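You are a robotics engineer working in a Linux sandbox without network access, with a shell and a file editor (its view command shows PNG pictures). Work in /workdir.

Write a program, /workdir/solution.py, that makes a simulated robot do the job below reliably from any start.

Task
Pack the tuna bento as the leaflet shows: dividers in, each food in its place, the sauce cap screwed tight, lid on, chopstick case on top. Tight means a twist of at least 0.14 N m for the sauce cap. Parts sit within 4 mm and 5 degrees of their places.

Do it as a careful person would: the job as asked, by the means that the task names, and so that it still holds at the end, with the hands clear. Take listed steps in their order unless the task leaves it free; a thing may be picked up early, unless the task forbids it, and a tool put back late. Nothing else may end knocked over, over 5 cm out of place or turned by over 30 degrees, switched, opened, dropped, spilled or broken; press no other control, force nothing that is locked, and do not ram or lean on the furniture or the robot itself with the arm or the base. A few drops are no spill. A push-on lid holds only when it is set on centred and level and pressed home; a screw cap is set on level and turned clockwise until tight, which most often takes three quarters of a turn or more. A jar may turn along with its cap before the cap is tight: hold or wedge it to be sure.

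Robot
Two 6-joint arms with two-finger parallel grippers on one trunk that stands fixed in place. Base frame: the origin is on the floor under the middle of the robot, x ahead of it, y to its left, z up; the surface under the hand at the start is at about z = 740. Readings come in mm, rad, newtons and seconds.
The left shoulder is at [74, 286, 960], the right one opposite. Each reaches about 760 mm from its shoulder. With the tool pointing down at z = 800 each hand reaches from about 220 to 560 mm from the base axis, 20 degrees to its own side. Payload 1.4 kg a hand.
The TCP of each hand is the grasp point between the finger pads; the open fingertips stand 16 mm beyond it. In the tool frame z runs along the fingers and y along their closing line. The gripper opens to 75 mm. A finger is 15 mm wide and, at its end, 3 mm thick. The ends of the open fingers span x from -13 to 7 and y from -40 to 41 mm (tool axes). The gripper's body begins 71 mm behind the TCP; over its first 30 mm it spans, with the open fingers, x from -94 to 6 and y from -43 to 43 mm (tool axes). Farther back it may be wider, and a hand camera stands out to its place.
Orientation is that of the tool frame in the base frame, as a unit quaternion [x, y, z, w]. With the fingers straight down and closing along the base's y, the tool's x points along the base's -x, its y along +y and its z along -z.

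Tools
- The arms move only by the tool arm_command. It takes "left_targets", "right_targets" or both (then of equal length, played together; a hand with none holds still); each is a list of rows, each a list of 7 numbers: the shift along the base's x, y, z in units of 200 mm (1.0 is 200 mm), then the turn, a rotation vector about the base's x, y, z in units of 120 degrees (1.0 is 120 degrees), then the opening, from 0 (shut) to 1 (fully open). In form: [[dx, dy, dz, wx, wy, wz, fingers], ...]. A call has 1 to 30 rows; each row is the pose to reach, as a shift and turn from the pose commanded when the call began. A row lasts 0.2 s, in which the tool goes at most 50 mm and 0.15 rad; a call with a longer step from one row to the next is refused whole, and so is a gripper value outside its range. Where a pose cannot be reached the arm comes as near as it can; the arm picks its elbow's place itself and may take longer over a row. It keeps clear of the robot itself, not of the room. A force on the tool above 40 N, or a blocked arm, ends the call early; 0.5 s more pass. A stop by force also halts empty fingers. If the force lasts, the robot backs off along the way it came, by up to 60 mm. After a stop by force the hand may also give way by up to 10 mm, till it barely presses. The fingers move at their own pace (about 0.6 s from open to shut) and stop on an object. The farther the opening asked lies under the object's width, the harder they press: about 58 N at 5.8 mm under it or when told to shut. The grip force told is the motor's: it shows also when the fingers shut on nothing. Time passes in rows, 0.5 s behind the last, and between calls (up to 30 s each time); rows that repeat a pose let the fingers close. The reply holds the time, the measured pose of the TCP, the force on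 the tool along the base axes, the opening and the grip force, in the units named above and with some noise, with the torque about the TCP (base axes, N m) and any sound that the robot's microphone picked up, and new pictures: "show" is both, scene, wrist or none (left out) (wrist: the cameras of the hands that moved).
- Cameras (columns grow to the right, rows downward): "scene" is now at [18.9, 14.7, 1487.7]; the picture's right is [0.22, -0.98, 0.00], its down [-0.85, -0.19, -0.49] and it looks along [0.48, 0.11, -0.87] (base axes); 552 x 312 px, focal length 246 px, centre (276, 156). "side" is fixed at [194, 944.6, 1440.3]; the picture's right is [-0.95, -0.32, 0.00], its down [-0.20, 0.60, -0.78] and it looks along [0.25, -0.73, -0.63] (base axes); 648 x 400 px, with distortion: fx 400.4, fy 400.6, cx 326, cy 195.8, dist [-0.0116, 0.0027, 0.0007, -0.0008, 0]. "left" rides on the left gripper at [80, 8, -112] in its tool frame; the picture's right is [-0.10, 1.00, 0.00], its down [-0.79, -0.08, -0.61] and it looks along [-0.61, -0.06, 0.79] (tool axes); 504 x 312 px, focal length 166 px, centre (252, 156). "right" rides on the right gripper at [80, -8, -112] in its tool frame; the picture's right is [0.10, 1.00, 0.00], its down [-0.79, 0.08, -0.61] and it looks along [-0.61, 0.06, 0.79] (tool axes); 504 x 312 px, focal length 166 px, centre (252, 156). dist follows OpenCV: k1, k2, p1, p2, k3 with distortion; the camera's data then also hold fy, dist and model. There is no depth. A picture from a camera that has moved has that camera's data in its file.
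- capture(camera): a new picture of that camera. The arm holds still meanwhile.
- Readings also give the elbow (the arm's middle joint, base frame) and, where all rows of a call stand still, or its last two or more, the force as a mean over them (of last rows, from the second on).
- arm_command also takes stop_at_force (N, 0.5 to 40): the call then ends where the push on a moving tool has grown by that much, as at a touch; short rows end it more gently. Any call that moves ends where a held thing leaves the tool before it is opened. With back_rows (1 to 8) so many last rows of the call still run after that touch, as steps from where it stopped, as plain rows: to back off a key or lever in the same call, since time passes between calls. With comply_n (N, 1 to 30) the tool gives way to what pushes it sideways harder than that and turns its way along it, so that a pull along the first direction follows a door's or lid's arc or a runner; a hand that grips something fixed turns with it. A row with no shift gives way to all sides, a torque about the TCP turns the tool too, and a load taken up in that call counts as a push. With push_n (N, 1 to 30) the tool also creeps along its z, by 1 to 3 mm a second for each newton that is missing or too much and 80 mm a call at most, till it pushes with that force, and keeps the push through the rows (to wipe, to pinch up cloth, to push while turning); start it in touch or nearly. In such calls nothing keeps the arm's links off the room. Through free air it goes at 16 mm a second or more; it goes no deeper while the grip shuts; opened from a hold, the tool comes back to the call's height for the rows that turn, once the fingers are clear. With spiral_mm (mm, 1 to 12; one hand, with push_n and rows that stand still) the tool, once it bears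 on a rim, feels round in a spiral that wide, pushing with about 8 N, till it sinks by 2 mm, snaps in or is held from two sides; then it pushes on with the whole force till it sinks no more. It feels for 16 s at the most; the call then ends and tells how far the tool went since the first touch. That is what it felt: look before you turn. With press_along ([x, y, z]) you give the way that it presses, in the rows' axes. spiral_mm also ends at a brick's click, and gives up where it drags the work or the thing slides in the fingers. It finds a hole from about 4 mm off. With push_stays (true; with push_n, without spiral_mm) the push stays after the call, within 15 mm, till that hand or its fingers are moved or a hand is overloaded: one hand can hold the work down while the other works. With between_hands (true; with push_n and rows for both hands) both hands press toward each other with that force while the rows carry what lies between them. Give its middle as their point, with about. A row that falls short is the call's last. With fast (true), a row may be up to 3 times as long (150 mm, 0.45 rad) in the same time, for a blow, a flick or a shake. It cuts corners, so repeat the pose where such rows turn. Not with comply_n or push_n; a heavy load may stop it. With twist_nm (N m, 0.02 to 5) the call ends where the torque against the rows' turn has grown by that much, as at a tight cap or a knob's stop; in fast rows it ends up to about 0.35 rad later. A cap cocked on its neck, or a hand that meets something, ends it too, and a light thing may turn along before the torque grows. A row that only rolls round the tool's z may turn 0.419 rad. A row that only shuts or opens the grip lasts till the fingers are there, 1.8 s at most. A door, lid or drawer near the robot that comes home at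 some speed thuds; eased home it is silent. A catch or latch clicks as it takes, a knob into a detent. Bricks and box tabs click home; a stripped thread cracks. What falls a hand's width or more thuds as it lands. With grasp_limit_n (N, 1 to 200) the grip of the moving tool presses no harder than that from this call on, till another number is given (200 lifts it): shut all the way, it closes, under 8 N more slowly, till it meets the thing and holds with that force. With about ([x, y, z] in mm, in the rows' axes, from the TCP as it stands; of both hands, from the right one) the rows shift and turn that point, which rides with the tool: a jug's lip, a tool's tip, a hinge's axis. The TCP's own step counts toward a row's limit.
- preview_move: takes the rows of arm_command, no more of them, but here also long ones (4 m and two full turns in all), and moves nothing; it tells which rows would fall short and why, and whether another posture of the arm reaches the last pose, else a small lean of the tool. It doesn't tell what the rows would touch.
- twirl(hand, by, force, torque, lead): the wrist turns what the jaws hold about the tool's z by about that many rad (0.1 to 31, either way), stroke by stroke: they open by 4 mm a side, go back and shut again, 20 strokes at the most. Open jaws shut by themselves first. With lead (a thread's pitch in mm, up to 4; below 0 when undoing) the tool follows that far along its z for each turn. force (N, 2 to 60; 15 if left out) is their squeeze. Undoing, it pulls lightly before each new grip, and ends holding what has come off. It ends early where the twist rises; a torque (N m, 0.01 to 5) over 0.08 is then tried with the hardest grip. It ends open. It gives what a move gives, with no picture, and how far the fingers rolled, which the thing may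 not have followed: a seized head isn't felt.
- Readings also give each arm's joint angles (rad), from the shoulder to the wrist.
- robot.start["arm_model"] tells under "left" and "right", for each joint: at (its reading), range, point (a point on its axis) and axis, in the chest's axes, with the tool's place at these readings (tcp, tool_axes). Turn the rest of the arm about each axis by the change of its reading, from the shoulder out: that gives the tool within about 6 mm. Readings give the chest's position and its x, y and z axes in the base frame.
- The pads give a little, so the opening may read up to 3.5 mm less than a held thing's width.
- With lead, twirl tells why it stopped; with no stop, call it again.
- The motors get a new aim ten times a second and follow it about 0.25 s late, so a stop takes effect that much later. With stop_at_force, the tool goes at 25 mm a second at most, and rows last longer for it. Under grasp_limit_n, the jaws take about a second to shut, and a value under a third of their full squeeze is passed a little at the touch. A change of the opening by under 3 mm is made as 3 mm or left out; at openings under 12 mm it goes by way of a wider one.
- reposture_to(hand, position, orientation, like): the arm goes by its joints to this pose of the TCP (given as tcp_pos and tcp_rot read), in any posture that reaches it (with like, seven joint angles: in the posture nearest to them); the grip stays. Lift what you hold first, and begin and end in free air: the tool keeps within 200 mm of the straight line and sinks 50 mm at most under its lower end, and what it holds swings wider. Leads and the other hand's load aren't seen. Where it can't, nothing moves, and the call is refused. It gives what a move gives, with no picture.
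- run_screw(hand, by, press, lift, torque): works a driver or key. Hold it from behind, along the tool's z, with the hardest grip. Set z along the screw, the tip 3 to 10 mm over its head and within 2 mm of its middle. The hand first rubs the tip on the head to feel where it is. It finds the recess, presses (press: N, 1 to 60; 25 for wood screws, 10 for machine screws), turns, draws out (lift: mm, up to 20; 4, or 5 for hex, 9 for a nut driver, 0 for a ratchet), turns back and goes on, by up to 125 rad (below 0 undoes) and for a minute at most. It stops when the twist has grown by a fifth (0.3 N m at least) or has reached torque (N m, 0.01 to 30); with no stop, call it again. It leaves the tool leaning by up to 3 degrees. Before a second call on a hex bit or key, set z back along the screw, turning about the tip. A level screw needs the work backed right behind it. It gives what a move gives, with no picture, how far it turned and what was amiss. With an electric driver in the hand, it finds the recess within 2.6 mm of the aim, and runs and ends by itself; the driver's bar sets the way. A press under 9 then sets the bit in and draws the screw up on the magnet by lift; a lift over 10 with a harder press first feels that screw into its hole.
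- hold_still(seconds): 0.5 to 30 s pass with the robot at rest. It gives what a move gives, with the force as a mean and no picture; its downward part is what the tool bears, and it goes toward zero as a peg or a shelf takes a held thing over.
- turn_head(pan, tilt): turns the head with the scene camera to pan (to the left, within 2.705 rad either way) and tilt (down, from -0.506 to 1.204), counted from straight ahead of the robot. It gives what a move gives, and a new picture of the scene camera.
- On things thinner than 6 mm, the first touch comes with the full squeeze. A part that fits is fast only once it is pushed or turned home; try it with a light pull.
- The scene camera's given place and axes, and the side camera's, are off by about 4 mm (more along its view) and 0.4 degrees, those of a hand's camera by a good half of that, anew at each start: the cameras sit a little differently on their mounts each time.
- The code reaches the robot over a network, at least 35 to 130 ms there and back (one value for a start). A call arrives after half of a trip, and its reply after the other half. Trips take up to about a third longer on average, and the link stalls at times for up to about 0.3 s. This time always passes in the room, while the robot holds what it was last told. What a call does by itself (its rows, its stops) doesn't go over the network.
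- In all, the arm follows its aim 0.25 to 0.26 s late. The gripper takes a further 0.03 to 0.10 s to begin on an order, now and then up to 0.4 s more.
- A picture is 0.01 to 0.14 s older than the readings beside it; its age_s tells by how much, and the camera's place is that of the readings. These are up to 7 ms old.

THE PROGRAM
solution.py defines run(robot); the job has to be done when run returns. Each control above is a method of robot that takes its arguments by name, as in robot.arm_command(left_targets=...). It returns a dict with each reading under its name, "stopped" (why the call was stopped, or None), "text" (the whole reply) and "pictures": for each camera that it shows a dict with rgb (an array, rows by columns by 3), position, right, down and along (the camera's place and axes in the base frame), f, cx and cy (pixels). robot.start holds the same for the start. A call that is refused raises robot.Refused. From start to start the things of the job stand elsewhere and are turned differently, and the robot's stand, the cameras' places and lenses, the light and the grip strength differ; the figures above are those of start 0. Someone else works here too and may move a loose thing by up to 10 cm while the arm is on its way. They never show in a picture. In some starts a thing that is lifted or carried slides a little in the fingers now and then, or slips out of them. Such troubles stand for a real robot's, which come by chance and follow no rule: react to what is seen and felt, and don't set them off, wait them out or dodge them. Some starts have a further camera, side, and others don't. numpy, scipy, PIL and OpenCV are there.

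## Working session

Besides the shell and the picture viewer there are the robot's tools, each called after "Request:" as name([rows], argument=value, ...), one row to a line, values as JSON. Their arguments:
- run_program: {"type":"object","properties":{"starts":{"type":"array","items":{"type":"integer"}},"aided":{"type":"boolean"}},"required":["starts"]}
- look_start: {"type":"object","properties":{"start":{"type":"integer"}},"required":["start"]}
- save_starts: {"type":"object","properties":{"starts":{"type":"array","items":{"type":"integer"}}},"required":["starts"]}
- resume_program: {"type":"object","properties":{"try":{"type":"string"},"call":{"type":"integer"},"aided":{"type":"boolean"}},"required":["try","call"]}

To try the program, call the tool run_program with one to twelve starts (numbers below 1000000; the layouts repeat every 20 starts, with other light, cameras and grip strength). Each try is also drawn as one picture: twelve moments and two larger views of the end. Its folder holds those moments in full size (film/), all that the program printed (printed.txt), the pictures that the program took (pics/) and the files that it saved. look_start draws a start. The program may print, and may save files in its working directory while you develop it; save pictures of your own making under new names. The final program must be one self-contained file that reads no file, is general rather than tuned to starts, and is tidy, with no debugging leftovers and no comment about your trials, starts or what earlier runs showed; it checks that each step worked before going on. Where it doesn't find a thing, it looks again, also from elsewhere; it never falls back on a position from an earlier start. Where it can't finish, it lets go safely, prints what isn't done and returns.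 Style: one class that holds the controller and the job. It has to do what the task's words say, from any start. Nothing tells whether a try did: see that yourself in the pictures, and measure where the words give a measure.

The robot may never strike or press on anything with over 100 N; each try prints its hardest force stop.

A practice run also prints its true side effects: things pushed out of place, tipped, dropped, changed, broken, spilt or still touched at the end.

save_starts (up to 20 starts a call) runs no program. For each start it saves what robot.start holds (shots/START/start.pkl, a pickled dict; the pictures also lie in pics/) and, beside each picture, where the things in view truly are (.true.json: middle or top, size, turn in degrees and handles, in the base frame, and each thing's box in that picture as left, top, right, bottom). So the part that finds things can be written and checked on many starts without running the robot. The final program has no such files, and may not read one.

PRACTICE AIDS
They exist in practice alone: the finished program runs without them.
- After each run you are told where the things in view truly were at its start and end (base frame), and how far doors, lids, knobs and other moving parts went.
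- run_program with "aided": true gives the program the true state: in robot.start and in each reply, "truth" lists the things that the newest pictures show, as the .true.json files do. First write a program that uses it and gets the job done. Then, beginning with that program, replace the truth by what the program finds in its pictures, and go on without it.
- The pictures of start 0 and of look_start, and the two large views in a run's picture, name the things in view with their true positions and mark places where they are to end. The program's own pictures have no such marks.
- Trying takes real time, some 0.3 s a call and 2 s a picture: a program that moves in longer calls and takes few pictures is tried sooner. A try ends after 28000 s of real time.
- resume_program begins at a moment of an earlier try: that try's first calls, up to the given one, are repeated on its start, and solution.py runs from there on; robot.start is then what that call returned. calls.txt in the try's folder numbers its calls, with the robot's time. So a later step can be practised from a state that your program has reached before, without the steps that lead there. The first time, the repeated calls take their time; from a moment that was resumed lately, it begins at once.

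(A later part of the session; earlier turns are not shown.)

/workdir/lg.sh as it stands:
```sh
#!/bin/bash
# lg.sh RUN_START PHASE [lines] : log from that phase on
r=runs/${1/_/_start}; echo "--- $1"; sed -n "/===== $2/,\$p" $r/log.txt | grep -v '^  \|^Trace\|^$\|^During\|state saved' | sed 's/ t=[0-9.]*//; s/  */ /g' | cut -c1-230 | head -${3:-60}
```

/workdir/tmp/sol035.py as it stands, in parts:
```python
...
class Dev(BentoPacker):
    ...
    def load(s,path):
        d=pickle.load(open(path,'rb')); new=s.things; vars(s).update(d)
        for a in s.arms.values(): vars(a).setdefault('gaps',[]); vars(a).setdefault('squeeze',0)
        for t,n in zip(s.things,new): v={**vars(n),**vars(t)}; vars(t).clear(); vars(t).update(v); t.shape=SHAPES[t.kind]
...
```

```bash
cd /workdir && cat harness.py exp/j1.py | head -150; ./lg.sh 036_15 rice 60
```

```text
# ======== dev harness
import sys, pickle, time, traceback
np.set_printoptions(precision=1, suppress=True, linewidth=170)
NAME={'closed box':'box','bento box':'box','seared tuna slice':'tuna','omelette slice':'omelette','cucumber roll':'roll','bento lid':'lid'}
U=np.array([1,1,1,1/DEG,1/DEG,1/DEG])
def tpose(t): return shift(*t['centre'])@turn(2,t['yaw']*DEG)
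class Tap:
    def __init__(s,robot): s._r=robot; s.start=robot.start; s.Refused=robot.Refused; s.n=0; s.t=robot.start.get('t',0); s.last=dict(robot.start); s.f=open('calls.pkl','wb'); s.packer=None; MOCK or pickle.dump((0,'start',{},{k:v for k,v in robot.start.items() if k not in('pictures',)}),s.f)
    def __getattr__(s,name):
        def call(**kw):
            s.n+=1
            try: r=getattr(s._r,name)(**kw)
            except s.Refused as e: print(f'[{s.n}] REFUSED',name,str(e)[:200]); raise
            s.last.update({k:v for k,v in r.items() if k!='pictures'}); s.t=r.get('t',s.t); s.pics=r.get('pictures')
            odd={k:v for k,v in r.items() if 'out of reach' in k or 'sound' in k or 'hear' in k or (k=='stopped' and v)}
            if 'push_n' in kw: odd=r['text'].split('chest')[-1][-400:]
            if odd: print(f'[{s.n}] t={s.t}',name,str(odd)[:400])
            pickle.dump((s.n,name,kw,{k:v for k,v in r.items() if k not in('pictures','truth')}),s.f); s.f.flush()
            return r
        return call
class Dev(BentoPacker):
    def __init__(s,robot):
        s.obs=open('obs.pkl','wb'); s.quiet=False; s.t0=time.time(); super().__init__(Tap(robot))
    def say(s,*a): print(f'[{s.robot.n}] t={s.robot.t:.0f}',*a)
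    def truth(s,kind): return [t for t in s.robot.last.get('truth',[]) if NAME.get(t['name'],t['name'])==kind]
    def of(s,kind): return [t for t in s.things if t.kind==kind]
    def from_truth(s):
        for kind in set(KINDS):
            for th,t in zip(s.of(kind),sorted(s.truth(kind),key=lambda t:-t['centre'][0])):
                P=tpose(t); flat=t['tilt']==0; s.assume(th,P,s.spread(th,P,4,.6 if flat else 3,.005 if flat else .03 if t['tilt']<5 else .3,.03))
        s.set_room(shift(*s.of('long divider')[0].pose[:3,3]))
    def view_of(s,camera,picture):
        v=super().view_of(camera,picture); v.n=s.robot.n; v.camera=camera; v.width=s.arms[camera].width if camera in s.arms else 0; v.gains=np.median(s.gains.get(camera,[np.ones(3)])[-9:],0); return v
    def observe(s,view,thing,*a,**k):
        rows=np.r_[:78,thing.rows]; M0,J=s.expect(view,thing); cov=J@s.cov[np.ix_(rows,rows)]@J.T; blocks=s.blocks(s.camera(view),[thing])
        ok=super().observe(view,thing,*a,**k); M1,_=s.expect(view,thing)
        pickle.dump(dict(n=view.n,hand=view.hand,width=view.width,gains=view.gains,kind=thing.kind,held=thing.holder,stats=s.stats[:2],M0=M0,M1=M1,cov=cov,ok=ok,blocks=blocks,cam=s.camera(view)),s.obs); s.obs.flush()
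        if not(s.quiet and ok): s.say(' see',thing.kind,thing.holder or '',untwist(inv(M0)@M1)*U if ok else 'FAILED %.2f %.2f'%s.stats[:2])
        return ok
    def layout(s):
        T=pickle.load(open('/workdir/tmp/truths.pkl','rb')); box=lambda L:np.array([t['centre'] for t in L if t['name']=='bento box'][0])
        return min(range(20),key=lambda n:norm(box(T[n])-box(s.robot.start['truth'])))
    def force(s,hand='left'): return np.array(s.robot.last.get(hand+'_mean force',s.robot.last[hand+'_ft_force']))
    def save(s,name):
        pickle.dump({k:v for k,v in vars(s).items() if k not in('robot','obs','t0')},open(name+'.state','wb')); s.say('state saved',name); open(name+'.stamp','w').write(repr((s.robot.t,list(s.robot.last['left_tcp_pos']))))
    def load(s,path):
        d=pickle.load(open(path,'rb')); new=s.things; vars(s).update(d)
        for a in s.arms.values(): vars(a).setdefault('gaps',[]); vars(a).setdefault('squeeze',0)
        for t,n in zip(s.things,new): v={**vars(n),**vars(t)}; vars(t).clear(); vars(t).update(v); t.shape=SHAPES[t.kind]
    def hold_pot(s):
        s.fingers('right',0,grasp_limit_n=30); s.say(' HOLD POT',s.arms['right'].width); return super().hold_pot()
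    def drag_box(s): s.say('DRAG',s.where(s.box)[:3,3],s.box_cost,s.box_costs(s.where(s.box)[None])); super().drag_box(); s.say(' dragged',s.where(s.box)[:3,3],s.box_cost)
    def take(s,th,way):
        if th.holder!=way.hand:
            g=way.grip; T=s.where(th)@g.pose; a=untwist(inv(g.pose)@g.held)[3:]/DEG
            s.say('PICK',th.kind,way.hand,s.where(th)[:3,3],'tilt %.0f tool tilt %.0f askew %.0f open %.0f/%.0f cost %.1f/%.1f'%(tilt_of(s.where(th))/DEG,tilt_of(T@FLIP)/DEG,norm(a),g.opening,g.width,g.cost,way.cost),'->',way.goal[:3,3],'yaw %.0f tilt %.0f'%(yaw_of(way.goal)/DEG,tilt_of(way.goal)/DEG))
        return super().take(th,way)
    def true_off(s,th):
        T=s.truth(th.kind); B=s.truth('box')
        if not T or not B or th.place is None: return ''
        B=tpose(B[0]); B=B@turn(2,np.pi*(B[:3,0]@s.where(s.box)[:3,0]<0)); t=min(T,key=lambda t:norm(t['centre']-(B@th.place)[:3,3])); d=inv(th.place)@inv(B)@tpose(t)
        return 'true %s yaw %.0f tilt %.0f'%(d[:3,3].round(0),wrap(yaw_of(d),np.pi)/DEG*bool(th.shape.period),t['tilt'])
    def inspect(s,things):
        for th in things:
            super().inspect([th]); d=inv(th.place)@th.pose
            s.say('SITS' if s.sits(th) else 'OFF',th.kind,d[:3,3],'yaw %.1f tilt %.1f'%(wrap(yaw_of(d),np.pi)/DEG*bool(th.shape.period),tilt_of(d)/DEG),'doubt'*bool(th.doubtful),s.true_off(th))
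    def grasp(s,h,th,g):
        m=s.miss(h,s.where(th)@g.pose)*U
        try: super().grasp(h,th,g)
        finally: s.say(' grasp miss',m,'width',s.arms[h].width,'force',s.robot.last.get(h+'_grip_force'))
    def release(s,h,goal,holder,sw):
        th=s.held(h)
        if holder: s.say(' release',untwist(inv(s.frame(holder)@goal)@s.where(th))*U,'width',s.arms[h].width,s.true_off(th))
        return super().release(h,goal,holder,sw)
    def gauge(s,b,g,w): s.say(' GAUGE',b.kind,'%.1f'%(s.arms[b.holder].width+.25*s.arms[b.holder].squeeze),g.width,[t['tilt'] for t in sorted(s.truth(b.kind),key=lambda t:norm(t['centre']-s.where(b)[:3,3]))[:1]]); super().gauge(b,g,w)
    def offsets(s,th,goal):
        h=super().offsets(th,goal); s.say(' height %.1f'%h[:,2].max(),untwist(inv(s.where(s.box)@goal)@s.where(th))*U,s.force()); return h
    def back_off(s):
        s.setbacks=getattr(s,'setbacks',0)+1; s.say('setback',s.setbacks)
        if s.setbacks>LIMIT: raise KeyError('too many setbacks')
        super().back_off()
    def table_views(s,count):
        s.sweeps=getattr(s,'sweeps',0)+1; s.say('table views')
        if s.sweeps>LIMIT+1: raise KeyError('too many sweeps')
        return super().table_views(count)
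    def look_for(s,th,p,r):
        s.merits=[]; n=s.robot.n; ok=super().look_for(th,p,r); s.say(' look for',th.kind,p,r,'from',n,'%.2f'%ok,'' if th.pose is None else 'tilt %.0f'%(tilt_of(s.where(th))/DEG)); return ok
    def sees_pot(s,goal):
        ok=super().sees_pot(goal); s.say(' SEES POT',ok,s.pot.pose[:3,3],'%.2f %.2f'%s.stats[:2]); return ok
    def turn_down(s,arc):
        th=s.held('left'); rel=lambda:(inv(s.where(s.box))@s.where(th))[:3,3]-arc[0,:3,3]; old=s.approach; out=[rel()]
        def approach(*a): old(*a); out.append(rel()); out.append('F%.0f'%s.force()[2])
        s.approach=approach
        try: super().turn_down(arc)
        finally: del s.approach; s.say(' TURN',th.kind,len(arc),*out)
    def noted(s,thing,each,found):
        if not s.quiet: s.say(' noted',thing.kind,each.pose[:3,3],'tilt %.0f share %.2f outline %.2f merit %.0f'%(tilt_of(each.pose)/DEG,each.share,each.outline,each.merit))
    def error(s,th):
        T=[t for t in s.robot.last.get('truth',[]) if NAME.get(t['name'],t['name'])==th.kind] or [t for t in s.robot.start.get('truth',[]) if NAME.get(t['name'],t['name'])==th.kind]
        if th.pose is None: return th.kind+' MISSING'
        if not T: return ''
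        P=s.where(th); t=min(T,key=lambda t:norm(t['centre']-P[:3,3])); d=P[:3,3]-t['centre']; tl=tilt_of(P)/DEG; dy=abs(wrap(yaw_of(P)-t['yaw']*DEG,np.pi))/DEG*bool(th.shape.period)
        return f"{th.kind} off {norm(d[:2]):.0f} dz {d[2]:.0f} tilt {tl:.0f}/{t['tilt']:.0f} yaw {dy:.0f}" if norm(d[:2])>20 or abs(tl-t['tilt'])>8 or(dy>8 and tl<45) else ''
MOCK=False; LIMIT=5
def phases(s):
    def pack(*kinds): return lambda:[s.pack(k) for k in kinds]
    return dict(survey=s.survey,box=lambda:s.attempt('box',s.place_box),dividers=pack('long divider','short divider'),fan=lambda:s.attempt('fan',s.face_fan),
        tuna=pack('tuna'),omelette=pack('omelette'),rice=pack('rice ball'),cups=pack('ginger cup','bean cup'),rolls=pack('roll'),pot=pack('pot'),
        cap=lambda:s.attempt('cap',s.seal_pot),check=lambda:s.attempt('check',s.check_over),lid=pack('lid'),case=pack('case'))
def go(s,*names):
    for name in names or phases(s):
        s.say('=====',name); s.setbacks=s.sweeps=0; phases(s)[name](); s.save(name); s.done=name
def resume(s):
    import glob
    for f in sorted(glob.glob('/workdir/runs/*/*.stamp'))[::-1]:
        if open(f).read()==repr((s.robot.start['t'],list(s.robot.start['left_tcp_pos']))):
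            s.load(f[:-5]+'state'); s.quiet=True; s.say('loaded',f); N=list(phases(s)); name=f.split('/')[-1][:-6]
            return N[N.index(name)+1:] if name in N else N
    return list(phases(s))
def run(robot):
    import contextlib
    s=Dev(robot); s.done=''; err=''
    with open('log.txt','w',buffering=1) as f, contextlib.redirect_stdout(sys.stdout if MOCK else f):
        try: experiment(s)
        except Exception: print(traceback.format_exc()); err=traceback.format_exc().splitlines()[-1]
    s.say('done',s.done,err,'real',round(time.time()-s.t0),'cpu',round(time.process_time()))
def experiment(s):
    s.quiet=True; go(s,*resume(s))
--- 036_15
[556] ===== rice
placing the rice ball: no hand can take the rice ball
[556] setback 1
[561] look for rice ball [704.8 21.4 754.5] 30 from 556 0.65 tilt 0
placing the rice ball: no hand can take the rice ball
[561] setback 2
[565] look for rice ball [702.8 22.2 754.7] 30 from 561 0.63 tilt 0
[565] PICK rice ball left [703.6 21.4 754.6] tilt 0 tool tilt 48 askew 16 open 41/31 cost 7.2/9.8 -> [429.5 -19.2 767.2] yaw 89 tilt 6
[580] see rice ball FAILED 0.11 0.53
[582] grasp miss [ 3.3 0.4 0.5 2.7 -1.7 3.3] width 39.9 force 0.2
placing the rice ball: the fingers did not close on the rice ball as they should
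[582] setback 3
[589] look for rice ball [702.6 21.9 754.7] 30 from 583 0.70 tilt 0
[595] look for rice ball [643.5 -88.3 764.7] 30 from 589 0.65 tilt 0
placing the rice ball: no hand can take the rice ball
[595] setback 4
[602] look for rice ball [718.8 15.5 754.5] 30 from 595 0.67 tilt 0
placing the rice ball: no hand can take the rice ball
[602] setback 5
[607] look for rice ball [718.9 15.5 754.6] 30 from 602 0.69 tilt 0
placing the rice ball: no hand can take the rice ball
[607] setback 6
RuntimeError: no hand can take the rice ball
KeyError: 'too many setbacks'
```

```bash
cd /workdir && cat > tmp/t1.py <<'E'
import pickle, numpy as np
T=pickle.load(open('tmp/truths.pkl','rb'))
for n in range(20):
    out=[]
    for t in T[n]:
        c=np.array(t['centre']); d=min(np.hypot(c[0]-60,c[1]-300),np.hypot(c[0]-60,c[1]+300))
        if d>600: out.append((t['name'],c.tolist(),round(d),t['tilt']))
    print(n,out)
E
python tmp/t1.py; grep -n "rice" runs/036_start15/log.txt | head -20; sed -n 254,300p src/40_job.py
```

```text
0 [('rice ball', [645.0, -111.0, 754.0], 615, 0.0), ('rice ball', [650.0, -187.0, 755.0], 601, 90.0)]
1 [('rice ball', [608.0, -26.0, 754.0], 613, 0.0)]
2 []
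3 [('rice ball', [689.0, -12.0, 755.0], 692, 90.0)]
4 []
5 [('bento box', [636.0, 55.0, 775.0], 626, 3.0), ('rice ball', [687.0, -306.0, 760.0], 627, 20.0)]
6 [('rice ball', [677.0, -285.0, 760.0], 617, 17.0), ('rice ball', [694.0, 53.0, 754.0], 680, 0.0)]
7 [('rice ball', [644.0, 12.0, 755.0], 651, 90.0)]
8 [('rice ball', [701.0, -94.0, 754.0], 673, 0.0), ('rice ball', [704.0, -297.0, 754.0], 644, 0.0)]
9 [('bean cup', [657.0, -435.0, 758.0], 612, 24.0), ('rice ball', [703.0, -304.0, 754.0], 643, 0.0)]
10 [('bento box', [625.0, 52.0, 777.0], 617, 0.0), ('rice ball', [643.0, -121.0, 764.0], 610, 0.0), ('rice ball', [738.0, -346.0, 754.0], 680, 0.0)]
11 [('rice ball', [657.0, -124.0, 755.0], 622, 90.0)]
12 [('rice ball', [685.0, -145.0, 760.0], 644, 18.0), ('rice ball', [686.0, -312.0, 754.0], 626, 0.0)]
13 []
14 []
15 [('rice ball', [648.0, -96.0, 764.0], 622, 0.0), ('rice ball', [710.0, 12.0, 754.0], 711, 0.0)]
16 []
17 [('rice ball', [689.0, -221.0, 759.0], 634, 15.0), ('rice ball', [700.0, -76.0, 754.0], 678, 0.0)]
18 [('rice ball', [655.0, -200.0, 754.0], 603, 0.0)]
19 []
7:[73] t=199  look for rice ball [702.9  18.6 754.5] 30 from 66 0.67 tilt 0
8:[79] t=221  look for rice ball [644.5 -85.6 764.5] 30 from 73 0.59 tilt 0
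128:[556] t=997 ===== rice
129:placing the rice ball: no hand can take the rice ball
131:[561] t=1011  look for rice ball [704.8  21.4 754.5] 30 from 556 0.65 tilt 0
132:placing the rice ball: no hand can take the rice ball
134:[565] t=1017  look for rice ball [702.8  22.2 754.7] 30 from 561 0.63 tilt 0
135:[565] t=1017 PICK rice ball left [703.6  21.4 754.6] tilt 0 tool tilt 48 askew 16 open 41/31 cost 7.2/9.8 -> [429.5 -19.2 767.2] yaw 89 tilt 6
136:[580] t=1035  see rice ball  FAILED 0.11 0.53
138:placing the rice ball: the fingers did not close on the rice ball as they should
140:[589] t=1052  look for rice ball [702.6  21.9 754.7] 30 from 583 0.70 tilt 0
141:[595] t=1072  look for rice ball [643.5 -88.3 764.7] 30 from 589 0.65 tilt 0
142:placing the rice ball: no hand can take the rice ball
144:[602] t=1096  look for rice ball [718.8  15.5 754.5] 30 from 595 0.67 tilt 0
145:placing the rice ball: no hand can take the rice ball
147:[607] t=1108  look for rice ball [718.9  15.5 754.6] 30 from 602 0.69 tilt 0
148:placing the rice ball: no hand can take the rice ball
162:RuntimeError: no hand can take the rice ball
        if self.sees_pot(arc[0]):
            self.capping = pot.seated = self.misfit(pot)[0] < 14
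            if pot.seated:
                self.turn_down(self.set_on(arc))
        elif self.capping:
            self.reshape_pot('closed pot')
            self.assume(pot, self.where(cap) @ shift(z=-12), self.cov[np.ix_(cap.rows, cap.rows)], 'left')
            cap.pose, cap.holder, cap.ignored = None, None, True
            self.capping = pot.seated = False
            self.reach('left', self.over('left', shift(z=-12) @ arc[0], 'box', 45))
            self.turn_down(shift(z=-12) @ arc)
        else:
            pot.doubtful = True

    def cap_came_off(self):
        cap, pot = self.cap, self.pot
        self.assume(cap, self.where(pot) @ shift(z=12), self.cov[np.ix_(pot.rows, pot.rows)], 'left')
        self.reshape_pot('pot')
        self.assume(pot, self.where(self.box) @ pot.place, np.diag(FINE**2), 'box')
        pot.doubtful = pot.tumbled = True
        raise RuntimeError('the pot does not hang on the cap')

    def seal_pot(self):
        """One step towards having the pot in its place with the cap tight; True once it is so."""
        if self.pot.kind == 'closed pot' and not self.tight:
            self.tight = self.tighten()
        elif self.fill() and not self.tight:
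            self.close_pot()
        return self.tight and all(map(self.sits, self.packed))

    def tighten(self):
        """Lifts the pot by its cap; the right hand holds it while the left one twists.  True once the cap is tight."""
        pot = self.pot
        if self.fetch(pot) is None:
            return False
        self.reach('left', forward('left', SHOWING))
        self.look_at_load('left')
        axis = shift(z=-12) @ turn(2, yaw_of(inv(pot.pose) @ FLIP)) @ FLIP
        body = self.where(pot) @ axis
        turned = lambda angle: body @ turn(2, angle) @ inv(axis) @ inv(pot.pose)
        grip = lambda back, lower=0: (self.where(pot) @ axis @ turn(2, -0.9) @ turn(1, -np.pi / 2)
                                      @ shift(2.5 + lower, 0, -9 - back))
        self.approach('left', turned(-0.8))
        self.travel('right', self.joints_for('right', grip(130)), 62)
        try:
            for back, lower in ((60, 0), (30, 0), (0, 0), (0, 3), (0, 6)):
                self.approach('right', grip(back, lower))
```

```bash
cd /workdir && cat src/18_grips.py src/20_class.py; python tmp/c1.py 036_15 565 583 left
```

```text
# ---------------------------------------------------------------- grips and places

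HOVER = 55.0
FINE = np.array([1.0, 1.0, 1.5, 0.02, 0.02, 0.02])
PITCHES = np.array([-45, -35, -25, -16, -8, 0, 8, 16, 25, 33, 40, 45, 48]) * DEG
# Where things are taken if not across their middle: x, y, z, the hand's heading, width, depth of the tips, cost.
HANDLES = {
    'box': [(0, y, 20, heading, 4.6, 16, 0) for y in (-85.8, 85.8) for heading in (0, 180)]
    + [(x, y, 20, heading, 4.6, 16, 0.8) for x in (-121.5, 121.5) for y in (-25, 25) for heading in (90, 270)],
    'divided box': [(0, y, 20, heading, 4.6, 16, 0) for y in (-85.8, 85.8) for heading in (0, 180)],
    'long divider': [(34, 0, 13, 180, 5, 16, 0), (-34, 0, 13, 0, 5, 16, 0)],
    'short divider': [(x, 0, 13, heading, 5, 16, 0.5 * ((x > 0) == (heading == 0)))
                      for x in (-24, 24) for heading in (0, 180)],
    'lid': [(0, 0, 5, heading, 33, 3.5, 0) for heading in (0, 180)]
    + [(0, y, 5, heading, 3.6, 3.5, 3) for y in (-14.7, 14.7) for heading in (0, 180)],
    'case': [(side * x, 0, 0, heading, 22, 4, cost) for side, heading in ((1, 0), (-1, 180))
             for x, cost in ((0, 0), (60, 0.5), (85, 1.4), (-60, 1.7), (-85, 2.4))],
    'closed pot': [(0, 0, 12, heading, 38.8, 3.5, 0) for heading in range(0, 360, 15)],
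}
SQUEEZE = {'box': 58, 'divided box': 58, 'long divider': 58, 'short divider': 58, 'lid': 30, 'case': 25, 'pot': 15,
           'cap': 45, 'closed pot': 30}
SOFT_SQUEEZE = 3.5
CAPPED = ('cap', 'closed pot')
# Things that look the same on their side, and the width below which they lie so between the pads.
NARROW = {'rice ball': 29.85, 'omelette': 24.0}
# The leaflet's places: x to the right and y to the back for someone who faces the gold fan, and the turn.
PLACES = {'long divider': [(0, 0, 0)], 'short divider': [(-40.2, 0, 90), (40.2, 0, 90)],
          'tuna': [(-24.5, 43, 0), (24.5, 43, 0), (0, 43, 0)], 'omelette': [(64, 43, 0), (98, 43, 0)],
          'rice ball': [(-99, 43, 0), (-63, 43, 0)], 'ginger cup': [(18.75, -43, 0)], 'bean cup': [(-18.75, -43, 0)],
          'roll': [(-99, -43, 0), (-63, -43, 0)], 'pot': [(81, -43, 0)], 'lid': [(0, 0, 0)], 'case': [(0, 0, 0)]}
# The left arm's joint angles at which it shows the pot to the right hand, and the twist that it gives the cap.
SHOWING, TIGHT = np.array([-0.35, 0.52, 1.7, 0.15, -0.55, 0]), 0.2


def resting_frame(shape, pose):
    """The turn, in a thing's own frame, whose z is the axis that points most nearly up."""
    up = pose[2, :3]
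    if abs(up[2]) > norm(up[:2]):
        return turn(1, np.pi * (up[2] < 0))
    heading = np.arctan2(up[1], up[0])
    return turn(2, np.round(heading / (np.pi / 2)) * np.pi / 2 if shape.period else heading) @ turn(1, np.pi / 2)


def levelled(shape, pose):
    """The pose set level on the side that is lowest, with the middle at z = 0, and the middle's height over that side."""
    rest = resting_frame(shape, pose)
    level = shift(*pose[:2, 3]) @ turn(2, yaw_of(pose @ rest)) @ inv(rest)
    return level, abs(level[2, :3]) @ shape.half if shape.period else shape.half[2 * int(abs(level[2, 2]) > 0.5)]


def handles(kind, pose):
    """Where a thing that lies like this can be taken: poses in its frame whose y is the closing line, and for
    each the width, the depth of the fingertips, the cost, and how far along and up the grip may be shifted."""
    shape = SHAPES[kind]
    rest = resting_frame(shape, pose) if shape.small else np.eye(4)
    half = abs(rest[:3, :3].T) @ shape.half if shape.period else np.roll(shape.half, int(abs(rest[2, 2]) < 0.5))
    circular = not shape.period and abs(rest[2, 2]) > 0.5
    if kind in HANDLES and (shape.period or circular):
        rows = [row + (0, 0) for row in HANDLES[kind]]
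    else:
        deepest = max(half[2] - 4.5, 3)
        rows = [(0, 0, 0, heading, 2 * half[int(heading % 180 == 0)], depth, 0.1 * (deepest - depth),
                 max(half[int(heading % 180 > 0)] - 9, 0) * (not circular), 0.3 * half[2])
                for heading in range(0, 360, 15 if circular else 90) for depth in {deepest, 3, 0.5}]
    x, y, z, heading, *figures = np.array(rows).T
    return rest @ shift(x, y, z) @ turn(2, heading * DEG), np.array(figures).T


def grip_poses(anchors, figures, draws):
    """The tool's poses for grips at these handles, the same once the pads have set the thing straight between
    them, and their costs.  A draw is pitch, skew, incline and the shares of the shifts along and up."""
    (_, depth, cost, along, rise), (pitch, skew, incline, *shares) = figures.T, draws.T
    corner = (7 * abs(np.sin(pitch)) - depth * (1 - np.cos(pitch))).clip(0) * (rise == 0)
    along, rise = along * shares[0], rise * shares[1]
    anchors, hand = anchors @ shift(along, 0, rise + corner), turn(1, pitch) @ FLIP @ shift(2.5, 0, depth - 16)
    return (anchors @ turn(2, skew) @ turn(0, incline) @ hand, anchors @ turn(0, incline / 2 * (rise > 0)) @ hand,
            cost + 1.2 * abs(pitch) + 4 * abs(skew) + 4 * abs(incline) + 0.06 * abs(along) + 0.15 * rise)


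def backed(tools, distance):
    """The tool's poses drawn upward by this distance, in the plane of its fingers."""
    way = unit([0, 0, 1] - tools[..., :3, 1] * tools[..., 2:3, 1]) * np.asarray(distance)[..., None]
    return shift(*np.moveaxis(way, -1, 0)) @ tools



def either_way(poses, costs):
    """The goals for a large thing that may have these poses or be turned end for end."""
    return lambda grip: (np.r_[poses, poses @ turn(2, np.pi)], np.r_[costs, costs])

# ---------------------------------------------------------------- the controller and the job

KINDS = (['box', 'lid', 'case', 'long divider'] + ['short divider'] * 2 + ['tuna'] * 3 + ['omelette'] * 2
         + ['rice ball'] * 2 + ['ginger cup', 'bean cup'] + ['roll'] * 2 + ['pot', 'cap'])
PARKED = {'left': np.array([1.25, -0.15, 1.5, 1.4, 0, 0]), 'right': np.array([-0.15, -0.4, 1.3, 1.4, 0, 0])}
JOINT_LEVER = np.array([400, 450, 450, 250, 180, 120])
# How far a joint may jump as it breaks loose, backward and forward.
JOINT_JOLT = np.array([[2, 9, 5, 4, 2.5, 2.5], [2, 5, 5, 4, 2.5, 2.5]]) / 1e3
JOINT_CHOICES = np.c_[tuple(grid(*[[0, 1]] * 6))][1:]


class BentoPacker:
    def __init__(self, robot):
        self.robot = robot
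        self.rng = np.random.default_rng(0)
        self.arms = {hand: SimpleNamespace(q=None, goal=None, command=None, slack=np.zeros(6), errors=ERROR_MEAN.copy(),
                                           width=75.0, squeeze=0, opening=75.0, margin=45, hold=0, sliding=None, lifted=None,
                                           gaps=[], rows=np.arange(36) + 36 * k)
                     for k, hand in enumerate(SIDE)}
        self.things = [SimpleNamespace(number=k, kind=kind, shape=SHAPES[kind], pose=None, holder=None, origin=None,
                                       place=None, seated=False, doubtful=False, tumbled=False, ambiguous=False,
                                       ignored=False, heading=np.zeros(3), shunned=[], tries=0,
                                       rows=np.arange(6) + 72 + 6 * k)
                       for k, kind in enumerate(KINDS)]
        self.box, self.lid, self.case, *self.dividers = self.things[:6]
        self.pot, self.cap = self.things[-2:]
        self.cov = np.diag(np.r_[ERROR_SPREAD, ERROR_SPREAD, np.zeros(6 * len(KINDS))]**2)
        self.gains, self.fixtures, self.floors, self.board, self.leaflet = {}, [], [], None, None
        self.front, self.examined, self.packed, self.box_cost = np.eye(4), None, [], np.inf
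        self.capping = self.tight = False
        self.take_readings(robot.start)

    # ------------------------------------------------------------ moving the arms

    def take_readings(self, reply):
        for hand, arm in self.arms.items():
            angles, side = reply[hand + '_joint angles'], SIDE[hand]
            tool = forward(hand, [-side * angles[0], angles[1], angles[3], angles[4],
                                  side * (angles[5] - np.pi / 2), side * angles[6]])
            tool[:3, 3] = reply[hand + '_tcp_pos']
            self.joints_moved(arm, inverse(hand, tool))
            arm.width, arm.squeeze = reply[hand + '_width'], reply[hand + '_grip_force']
        return reply

    def joints_moved(self, arm, q):
        """Follows the joints' play; the wandering part of the errors is forgotten with the way covered."""
        if arm.q is not None:
            moved = np.sign(q - arm.q) * np.maximum(abs(q - arm.q) - 0.0015, 0)
            arm.slack = np.clip(arm.slack + moved / 0.003, -1, 1)
            kept, rows = np.exp(-norm(moved) / 0.6 - 0.2 * np.minimum(abs(moved) / 0.01, 1)), arm.rows[WANDER]
            arm.errors[WANDER] *= kept
            self.cov[rows] *= kept[:, None]
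            self.cov[:, rows] *= kept
            self.cov[rows, rows] += (1 - kept**2) * ERROR_SPREAD[WANDER]**2
        arm.q = q
        if arm.command is None:
            arm.goal = q

    def tool(self, hand):
        arm = self.arms[hand]
        return true_tool(hand, arm.q, arm.slack, arm.errors)

    def joints_for(self, hand, tools):
        """The readings at which the tool truly has these poses, coming from where the arm is."""
        arm, q = self.arms[hand], inverse(hand, tools)
        for _ in range(3):
            slack = np.clip(arm.slack + (q - arm.q) / 0.006, -1, 1)
            q = inverse(hand, forward(hand, q) @ inv(true_tool(hand, q, slack, arm.errors)) @ tools)
        return q

    def regain_command(self, hand):
        """Rows count from the commanded pose, which is unknown at the start and after a stop: set it anew."""
        arm = self.arms[hand]
        q = np.clip(arm.q, JOINT_LOW, JOINT_HIGH)
        tool = forward(hand, q - JOINT_SINK)
        arm.command, arm.goal = q, q
        try:
            self.take_readings(self.robot.reposture_to(hand=hand, position=tool[:3, 3].tolist(),
                                                       orientation=Rotation.from_matrix(tool[:3, :3]).as_quat().tolist()))
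        except self.robot.Refused:
            arm.command = arm.q + JOINT_SINK

    def play(self, hand, commands, opening=None, **options):
        """Runs the arm through these joint commands; returns the last reply, or None if it was stopped."""
        arm = self.arms[hand]
        if arm.command is None:
            self.regain_command(hand)
        arm.opening = arm.opening if opening is None else float(np.clip(opening, 0, 75))
        dense = [arm.command]
        for q in commands:
            step = untwist(inv(forward(hand, dense[-1])) @ forward(hand, q))
            count = int(max(norm(step[:3]) / 44, norm(step[3:]) / 0.135, abs(q - dense[-1]).max() / 0.15)) + 1
            dense += list(np.linspace(dense[-1], q, count + 1)[1:])
        for first in range(1, len(dense), 30):
            start, tools = (forward(hand, q - JOINT_SINK) for q in (arm.command, dense[first:first + 30]))
            rows = np.c_[(tools - start)[:, :3, 3] / 200, untwist(tools @ inv(start))[:, 3:] / (120 * DEG),
                         np.full(len(tools), arm.opening / 75)]
            reply = self.take_readings(self.robot.arm_command(**{hand + '_targets': rows.tolist()}, **options))
            arm.command = dense[first + len(tools) - 1]
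            if reply['stopped'] or 'push_n' in options or any('out of reach' in key for key in reply):
                for each in self.arms.values():
                    each.command, each.goal = None, each.q
                reply = None
                break
        self.check_hold(hand)
        return reply

    def check_hold(self, hand):
        arm, thing = self.arms[hand], self.held(hand)
        if thing is not None and arm.width < arm.hold:
            pose = self.where(thing)
            self.assume(thing, shift(z=BOARD_Z + thing.shape.half[2] - pose[2, 3]) @ pose, np.eye(6))
            thing.doubtful = thing.tumbled = True
            raise RuntimeError(f'the {thing.kind} slipped out of the fingers')

    def follow(self, hand, path, opening=None, rest=2, **options):
        """Follows a path of readings, each joint led by as much as friction holds it back."""
        arm = self.arms[hand]
        if arm.command is None:
            self.regain_command(hand)
        path = np.vstack([arm.goal, path])
        lag = friction_lag(hand, path)
        lead, commands = np.clip((arm.command - arm.goal) / lag[0], -1, 1), []
        for k in range(1, len(path)):
            lead = np.clip(lead + (path[k] - path[k - 1]) / 0.004, -1, 1)
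            commands.append(path[k] + lead * lag[k])
        arm.goal = path[-1]
        return self.play(hand, commands + commands[-1:] * rest, opening, **options)

    def sweep(self, hand, way, pace):
        """A path by the joints through these angles, which slows down towards each of them."""
        path = [self.arms[hand].goal]
        for goal in way:
            start = path[-1]
            step = untwist(inv(forward(hand, start)) @ forward(hand, goal))
            count = max(norm(step[:3]) / 34, norm(step[3:]) / 0.11, abs(goal - start).max() / 0.11) / pace
            if count > 0.05:
                share = np.r_[np.linspace(0, 1 - 0.4 / max(count, 1), int(count) + 2)[1:], 1]
                path += list(start + share[:, None] * (goal - start))
        return path[1:] + path[-1:]

    def miss(self, hand, target):
        return untwist(inv(self.tool(hand)) @ target)

    def settle(self, hand, target, tolerance, tries=6):
        """Works the tool up to this pose against the joints' friction, moving as few joints as will do."""
        arm, tolerance = self.arms[hand], np.array(tolerance)
        for _ in range(tries):
            miss = self.miss(hand, target) / tolerance
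            if arm.command is None or abs(miss).max() < 1:
                break
            slopes = (untwist(inv(forward(hand, arm.q)) @ forward(hand, arm.q + 1e-5 * np.eye(6))) / tolerance).T * 1e5
            some = slopes * JOINT_CHOICES[:, None]
            ways = np.linalg.solve(np.swapaxes(some, 1, 2) @ some + 400 * np.eye(6), (miss @ some)[..., None])[..., 0]
            jolt = (JOINT_CHOICES * (norm(slopes, axis=0) * JOINT_JOLT[(ways > 0) * 1, np.arange(6)])**2).sum(1)
            way = ways[np.argmin(((ways @ slopes.T - miss)**2).sum(1) + 0.4 * jolt)]
            sign = np.sign(way)
            lag = friction_lag(hand, arm.q)
            lead = np.clip(sign * (arm.command - arm.q) + np.maximum(0.002, 0.6 * abs(way)),
                           lag + arm.errors[12:18] * (1 - sign * arm.slack) + abs(way), 1.4 * lag + 0.012 + abs(way))
            self.play(hand, [np.where(sign, arm.q + sign * lead, arm.command)] * 3)
        self.relax(hand)

    def relax(self, hand):
        """Takes the strain off joints that stick far behind their command, lest they jump later."""
        arm = self.arms[hand]
        lag = friction_lag(hand, arm.q)
        if arm.command is not None and (abs(arm.command - arm.q) > 1.15 * lag).any():
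            self.play(hand, [np.clip(arm.command, arm.q - 0.7 * lag, arm.q + 0.7 * lag)])
        arm.goal = arm.q

566 arm ['l16'] [667.8  11.5 829. ] F [-1.9 -0.6  2.9] T [0.04, 0.05, -0.1] w 40.9 q6 -0.67
568 arm ['l6'] [678.6  20.1 793.6] F [-13.1   4.4   2.2] T [0.02, 0.08, 0.08] w 40.9 q6 -0.70
570 arm ['l3'] [683.8  21.4 799.5] F [-7.4  2.4  1.3] T [-0.05, 0.09, -0.01] w 40.9 q6 -0.70
571 arm ['l3'] [680.7  22.5 795.1] F [-9.7  4.   2. ] T [0.06, -0.09, 0.02] w 40.9 q6 -0.69
572 arm ['l1'] [680.2  22.8 795.1] F [-10.9   4.8   1.7] T [0.01, -0.07, 0.04] w 40.9 q6 -0.69
574 arm ['l5'] [686.7  27.2 778.5] F [-12.2   5.    1. ] T [0.02, 0.04, 0.11] w 40.9 q6 -0.71
576 arm ['l3'] [691.5  26.1 783.3] F [-4.6  1.3  1.3] T [0.05, 0.07, -0.1] w 40.9 q6 -0.70
577 arm ['l3'] [689.1  28.9 780.5] F [-11.    4.6   2.9] T [-0.03, -0.1, -0.09] w 40.9 q6 -0.69
578 arm ['l3'] [688.3  28.3 778.8] F [-13.4   6.9   3. ] T [0.04, -0.11, -0.02] w 40.9 q6 -0.69
579 arm ['l1'] [689.8  27.7 781.7] F [ 0.9 -0.9  0.6] T [0.1, 0.01, 0.02] w 40.9 q6 -0.69
581 arm ['l3'] [693.2  27.3 785.3] F [ 2.  -1.7  0.2] T [0.08, -0.07, -0.02] w 0.0 q6 -0.69
582 arm ['l3'] [692.7  27.3 784.9] F [-3.5  2.   0.9] T [0.01, -0.08, 0.01] w 39.9 q6 -0.69
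583 arm ['l8'] [671.9   8.9 836.6] F [12.3 -5.7 -2.6] T [-0.06, -0.08, -0.1] w 39.9 q6 -0.67
```

```bash
cd /workdir && cat tmp/rp.py; cat tmp/r5.py | head -30; cat src/10_shapes.py | sed -n 60,159p
```

```text
"""replay(run, phase, until): re-runs the dev build on a try's recorded replies; returns the packer at that call"""
import os,sys,pickle,glob,json,importlib.util,cv2,numpy as np
os.environ['OMP_NUM_THREADS']=os.environ['OPENBLAS_NUM_THREADS']='1'
def stream(path):
    f=open(path,'rb')
    while True:
        try: yield pickle.load(f)
        except Exception: return
class Stop(BaseException): pass
def module(path='/workdir/solution.py'):
    spec=importlib.util.spec_from_file_location('sol',path); m=importlib.util.module_from_spec(spec); sys.modules['sol']=m; spec.loader.exec_module(m); return m
class Replay:
    class Refused(Exception): pass
    def __init__(s,run,until):
        s.run=run; s.until=until; s.calls={c[0]:c for c in stream(run+'/calls.pkl')}; s.n=0
        s.start=s.calls[0][3] if 0 in s.calls else pickle.load(open('/workdir/shots/%s/start.pkl'%run.split('start')[-1],'rb')); s.files={}
        for cam in('left','right','scene'):
            F=sorted([f for f in glob.glob(f'{run}/pics/*_{cam}.png') if '/000_' not in f],key=lambda f:int(f.split('/')[-1].split('_')[0]))
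            N=[n for n,name,kw,r in s.calls.values() if kw.get('camera')==cam or(name=='turn_head' and cam=='scene')]
            s.files.update({n:(cam,f) for n,f in zip(N[::-1],F[::-1])})
    def picture(s,n):
        cam,f=s.files[n]; j=json.load(open(f[:-3]+'json')); j['rgb']=cv2.imread(f)[...,::-1].copy(); return cam,j
    def __getattr__(s,name):
        def call(**kw):
            s.n+=1
            if s.n>s.until: raise Stop
            if s.n not in s.calls: raise s.Refused('recorded')
            _,was,_,r=s.calls[s.n]; r=dict(r)
            if was!=name: print('DIVERGED at',s.n,was,name); raise Stop
            if s.n in s.files: cam,j=s.picture(s.n); r['pictures']={cam:j}
            return r
        return call
def replay(m,run,phase,until,hook=None):
    run='/workdir/runs/'+run.replace('_','_start'); os.makedirs('/workdir/tmp/rp',exist_ok=True); os.chdir('/workdir/tmp/rp')
    m.Dev.save=lambda s,name:None; r=Replay(run,until); s=m.Dev(r); s.quiet=True; N=list(m.phases(s)); k=N.index(phase)
    if k:
        s.load(f'{run}/{N[k-1]}.state'); r.n=s.robot.n=int([l for l in open(run+'/log.txt') if '===== '+phase in l][0].split(']')[0][1:])
    if hook: hook(s)
    try: m.go(s,*N[k:])
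    except Stop: pass
    os.chdir('/workdir'); return s
from rp import *
m=module(); os.chdir('/workdir/tmp/rp'); K=pickle.load(open('/workdir/tmp/r4.views','rb'))
for k,(views,region) in enumerate(K):
    s=m.Dev(Replay('/workdir/runs/036_start12',9)); s.load('/workdir/tmp/r4_%d.state'%k); s.say=lambda *a:None; s.forget(s.box); old=s.rated; L=[]
    def rated(*a):
        e=old(*a); L.append(e); return e
    s.rated=rated; s.candidates(views,s.box,region,4)
    print(k,[v.n for v in views],*['%s y%.0f s%.2f o%.2f v%d'%(e.pose[:2,3].round(),m.yaw_of(e.pose)*57.3,e.share,e.outline,s.vacant(s.box,e.pose)) for e in L if e.outline],sep=' | ')


def disc(*profile, **edges):
    return solid([(r, r, r, z, material) for r, z, material in profile], **edges)


def shape(solids, half, period, boxes=None, count=360, lined=False, panes=(), sharp=False, brim=None):
    """A thing's looks and bulk.  period is the turn about z after which it looks the same (0: any turn);
    boxes, as (middle, half sizes), stand for it where it hides or blocks something; panes block but don't hide.
    Behind the edges of a lined shape lies its own lining; those of a sharp one show mostly by contrast.
    brim is the height of the outline that it shows from above, if that isn't its top."""
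    start = np.cumsum([0] + [len(part.faces) for part in solids])
    faces, area, material = (np.concatenate([getattr(part, key) for part in solids])
                             for key in ('faces', 'area', 'material'))
    normal = unit(np.cross(faces[:, 2] - faces[:, 0], faces[:, 3] - faces[:, 1]))
    pick = np.searchsorted(np.cumsum(area), (np.arange(count) + 0.5) / count * area.sum())
    u, v = (np.arange(count) * np.array([[0.7549], [0.5698]]) % 1)[..., None]
    a, b, c, d = np.moveaxis(faces[pick], 1, 0)
    near, far = norm(b - a, axis=1, keepdims=True), norm(c - d, axis=1, keepdims=True)
    v = v * (near + far) / (near + np.sqrt(near**2 + v * (far**2 - near**2)) + 1e-9)
    return SimpleNamespace(
        half=np.array(half, float), period=period, lined=lined, small=max(half) < 50, sharp=sharp or max(half) < 50,
        boxes=np.array(boxes or [((0, 0, 0), half)], float), panes=np.array(panes, float), brim=brim or half[2],
        normal=normal, middle=faces.mean(1), material=material, ends=np.concatenate([part.ends for part in solids]),
        sides=np.concatenate([part.sides + first for part, first in zip(solids, start)]),
        points=(1 - v) * (a + u * (b - a)) + v * (d + u * (c - d)), face=pick, patch=area.sum() / count)


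def frame_boxes(x, y, wall, low, high):
    z, half = (low + high) / 2, (high - low) / 2
    return ([((0, side * (y - wall / 2), z), (x, wall / 2, half)) for side in (-1, 1)]
            + [((side * (x - wall / 2), 0, z), (wall / 2, y, half)) for side in (-1, 1)])


def cup(material):
    return shape([disc((0, -13, material), (16.3, -13, material), (17.5, 13, material), (0, 13, material))],
                 (17.5, 17.5, 13), 0)


def divider(x, y=0, top='lacquer'):
    return solid([(0, 0, 0, -17, top), (x, 2.5, 0, -17, 'lacquer side'), (x, 2.5, 0, 17, top), (0, 0, 0, 17, top)],
                 shift(y=y), traced=[2])


def open_box(*dividers):
    """The box, with the tops of the dividers (half x, half y, x) that stand in it."""
    rings = [(123.5, 88, 3, -27.5, 'black'), (123.5, 88, 3, 27.5, 'black'), (118.9, 83.5, 0, 27.5, 'red'),
             (118.9, 83.5, 0, -17.5, 'lining'), (0, 0, 0, -17.5, 'lining')]
    ridges = [solid([(x, y, 0, 16, 'lining'), (x, y, 0, 16.5, 'ridge'), (0, 0, 0, 16.5, 'ridge')], shift(at), posts=slice(0))
              for x, y, at in dividers]
    return shape([solid(rings, traced=[2], posts=slice(0))] + ridges, (123.5, 88, 27.5), np.pi,
                 frame_boxes(123.5, 88, 4, -27.5, 27.5) + [((0, 0, -22.5), (123.5, 88, 5))], 900, True)


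def lid(z=0.0):
    """The lid alone or, at its height z over the box's middle, the closed box."""
    rings = [(118.6, 83.1, 0, -11), (118.6, 83.1, 0, -5), (123.5, 88, 0, -5), (123.5, 88, 0, -1), (113.7, 78.2, 0, -1)]
    frame = solid([ring + ('black lacquer',) for ring in rings], shift(z=z), traced=[2, 3], posts=slice(0))
    rails = [((0, y, z + 5), (44.5, 1.8, 6)) for y in (-14.7, 14.7)]
    return shape([frame] + [block(x, y, 0, up, 'black lacquer', shift(*middle)) for middle, (x, y, up) in rails],
                 (123.5, 88, 27.5 if z else 11), np.pi, frame_boxes(123.5, 88, 10, -27.5 if z else -8, z - 1) + rails, 900,
                 panes=[((0, 0, z - 6), (118, 83, 5))], sharp=True)


def rice_ball():
    end = [(0, 0, 0, 24), (7, 6, 5, 24), (12, 11, 8, 22), (14.7, 13.7, 9.5, 18), (15.5, 14.5, 10, 12),
           (14.8, 13.8, 10, 5)]
    rings = [(x, y, r, -z) for x, y, r, z in end] + end[::-1]
    return shape([solid([ring + ('black' if k == 5 else 'rice',) for k, ring in enumerate(rings)],
                        turn(0, np.pi / 2))], (15.5, 24, 14.5), np.pi, brim=4)


FLOOR_Z, LID_Z = -17.5, 32.5
SHAPES = {
    'box': open_box(),
    'divided box': open_box((117.5, 2.5, 0), (2.5, 82, -40.2), (2.5, 82, 40.2)),
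    'lid': lid(),
    'closed box': lid(LID_Z),
    'long divider': shape([divider(117.5)], (117.5, 2.5, 17), np.pi),
    'short divider': shape([divider(82)], (82, 2.5, 17), np.pi),
    'rack': shape([divider(x, y, 'lacquer side') for x, y in ((117.5, 38), (82, 0), (82, -38))], (117.5, 40, 17),
                  2 * np.pi, count=900),
    'tuna': shape([solid([(0, 0, 0, -8, 'seared'), (11, 22, 2, -8, 'seared'), (11, 22, 2, 8, 'glazed fat'),
                          (7.5, 18.5, 0.5, 8, 'glazed flesh'), (0, 0, 0, 8, 'glazed flesh')])], (11, 22, 8), np.pi),
    'omelette': shape([block(13, 21, 5, 11, 'yellow', bevel=1.5)], (13, 21, 11), np.pi),
    'rice ball': rice_ball(),
    'roll': shape([disc((0, -12, 'black'), (16, -12, 'black'), (16, 12, 'white'), (5.5, 12, 'green'), (0, 12, 'green'))],
                  (16, 16, 12), 0),
    'bean cup': cup('green'),
    'ginger cup': cup('pink'),
    'pot': shape([disc((0, -14.5, 'mirror'), (17.8, -14.5, 'mirror'), (17.8, 5, 'mirror'), (15.8, 14.5, 'mirror'),
                       posts=slice(2)),
                  disc((15.8, 8, 'mirror'), (15.8, 14.5, 'sauce'), (0, 14.5, 'sauce'))], (18, 18, 14.5), 0),
    'closed pot': shape([disc((0, -16.8, 'mirror'), (17.8, -16.8, 'mirror'), (17.8, 7.2, 'yellow'), (19.4, 7.2, 'yellow'),
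                              (19.4, 16.8, 'yellow'), (0, 16.8, 'yellow'), traced=[1, 3, 4])], (19.4, 19.4, 16.8), 0),
    'cap': shape([block(19.4, 19.4, 19.4, 4.8, 'yellow')], (19.4, 19.4, 4.8), 0),
    'case': shape([block(100, 11, 2, 9, 'lacquer', bevel=1.5)], (100, 11, 9), np.pi, sharp=True),
}
```

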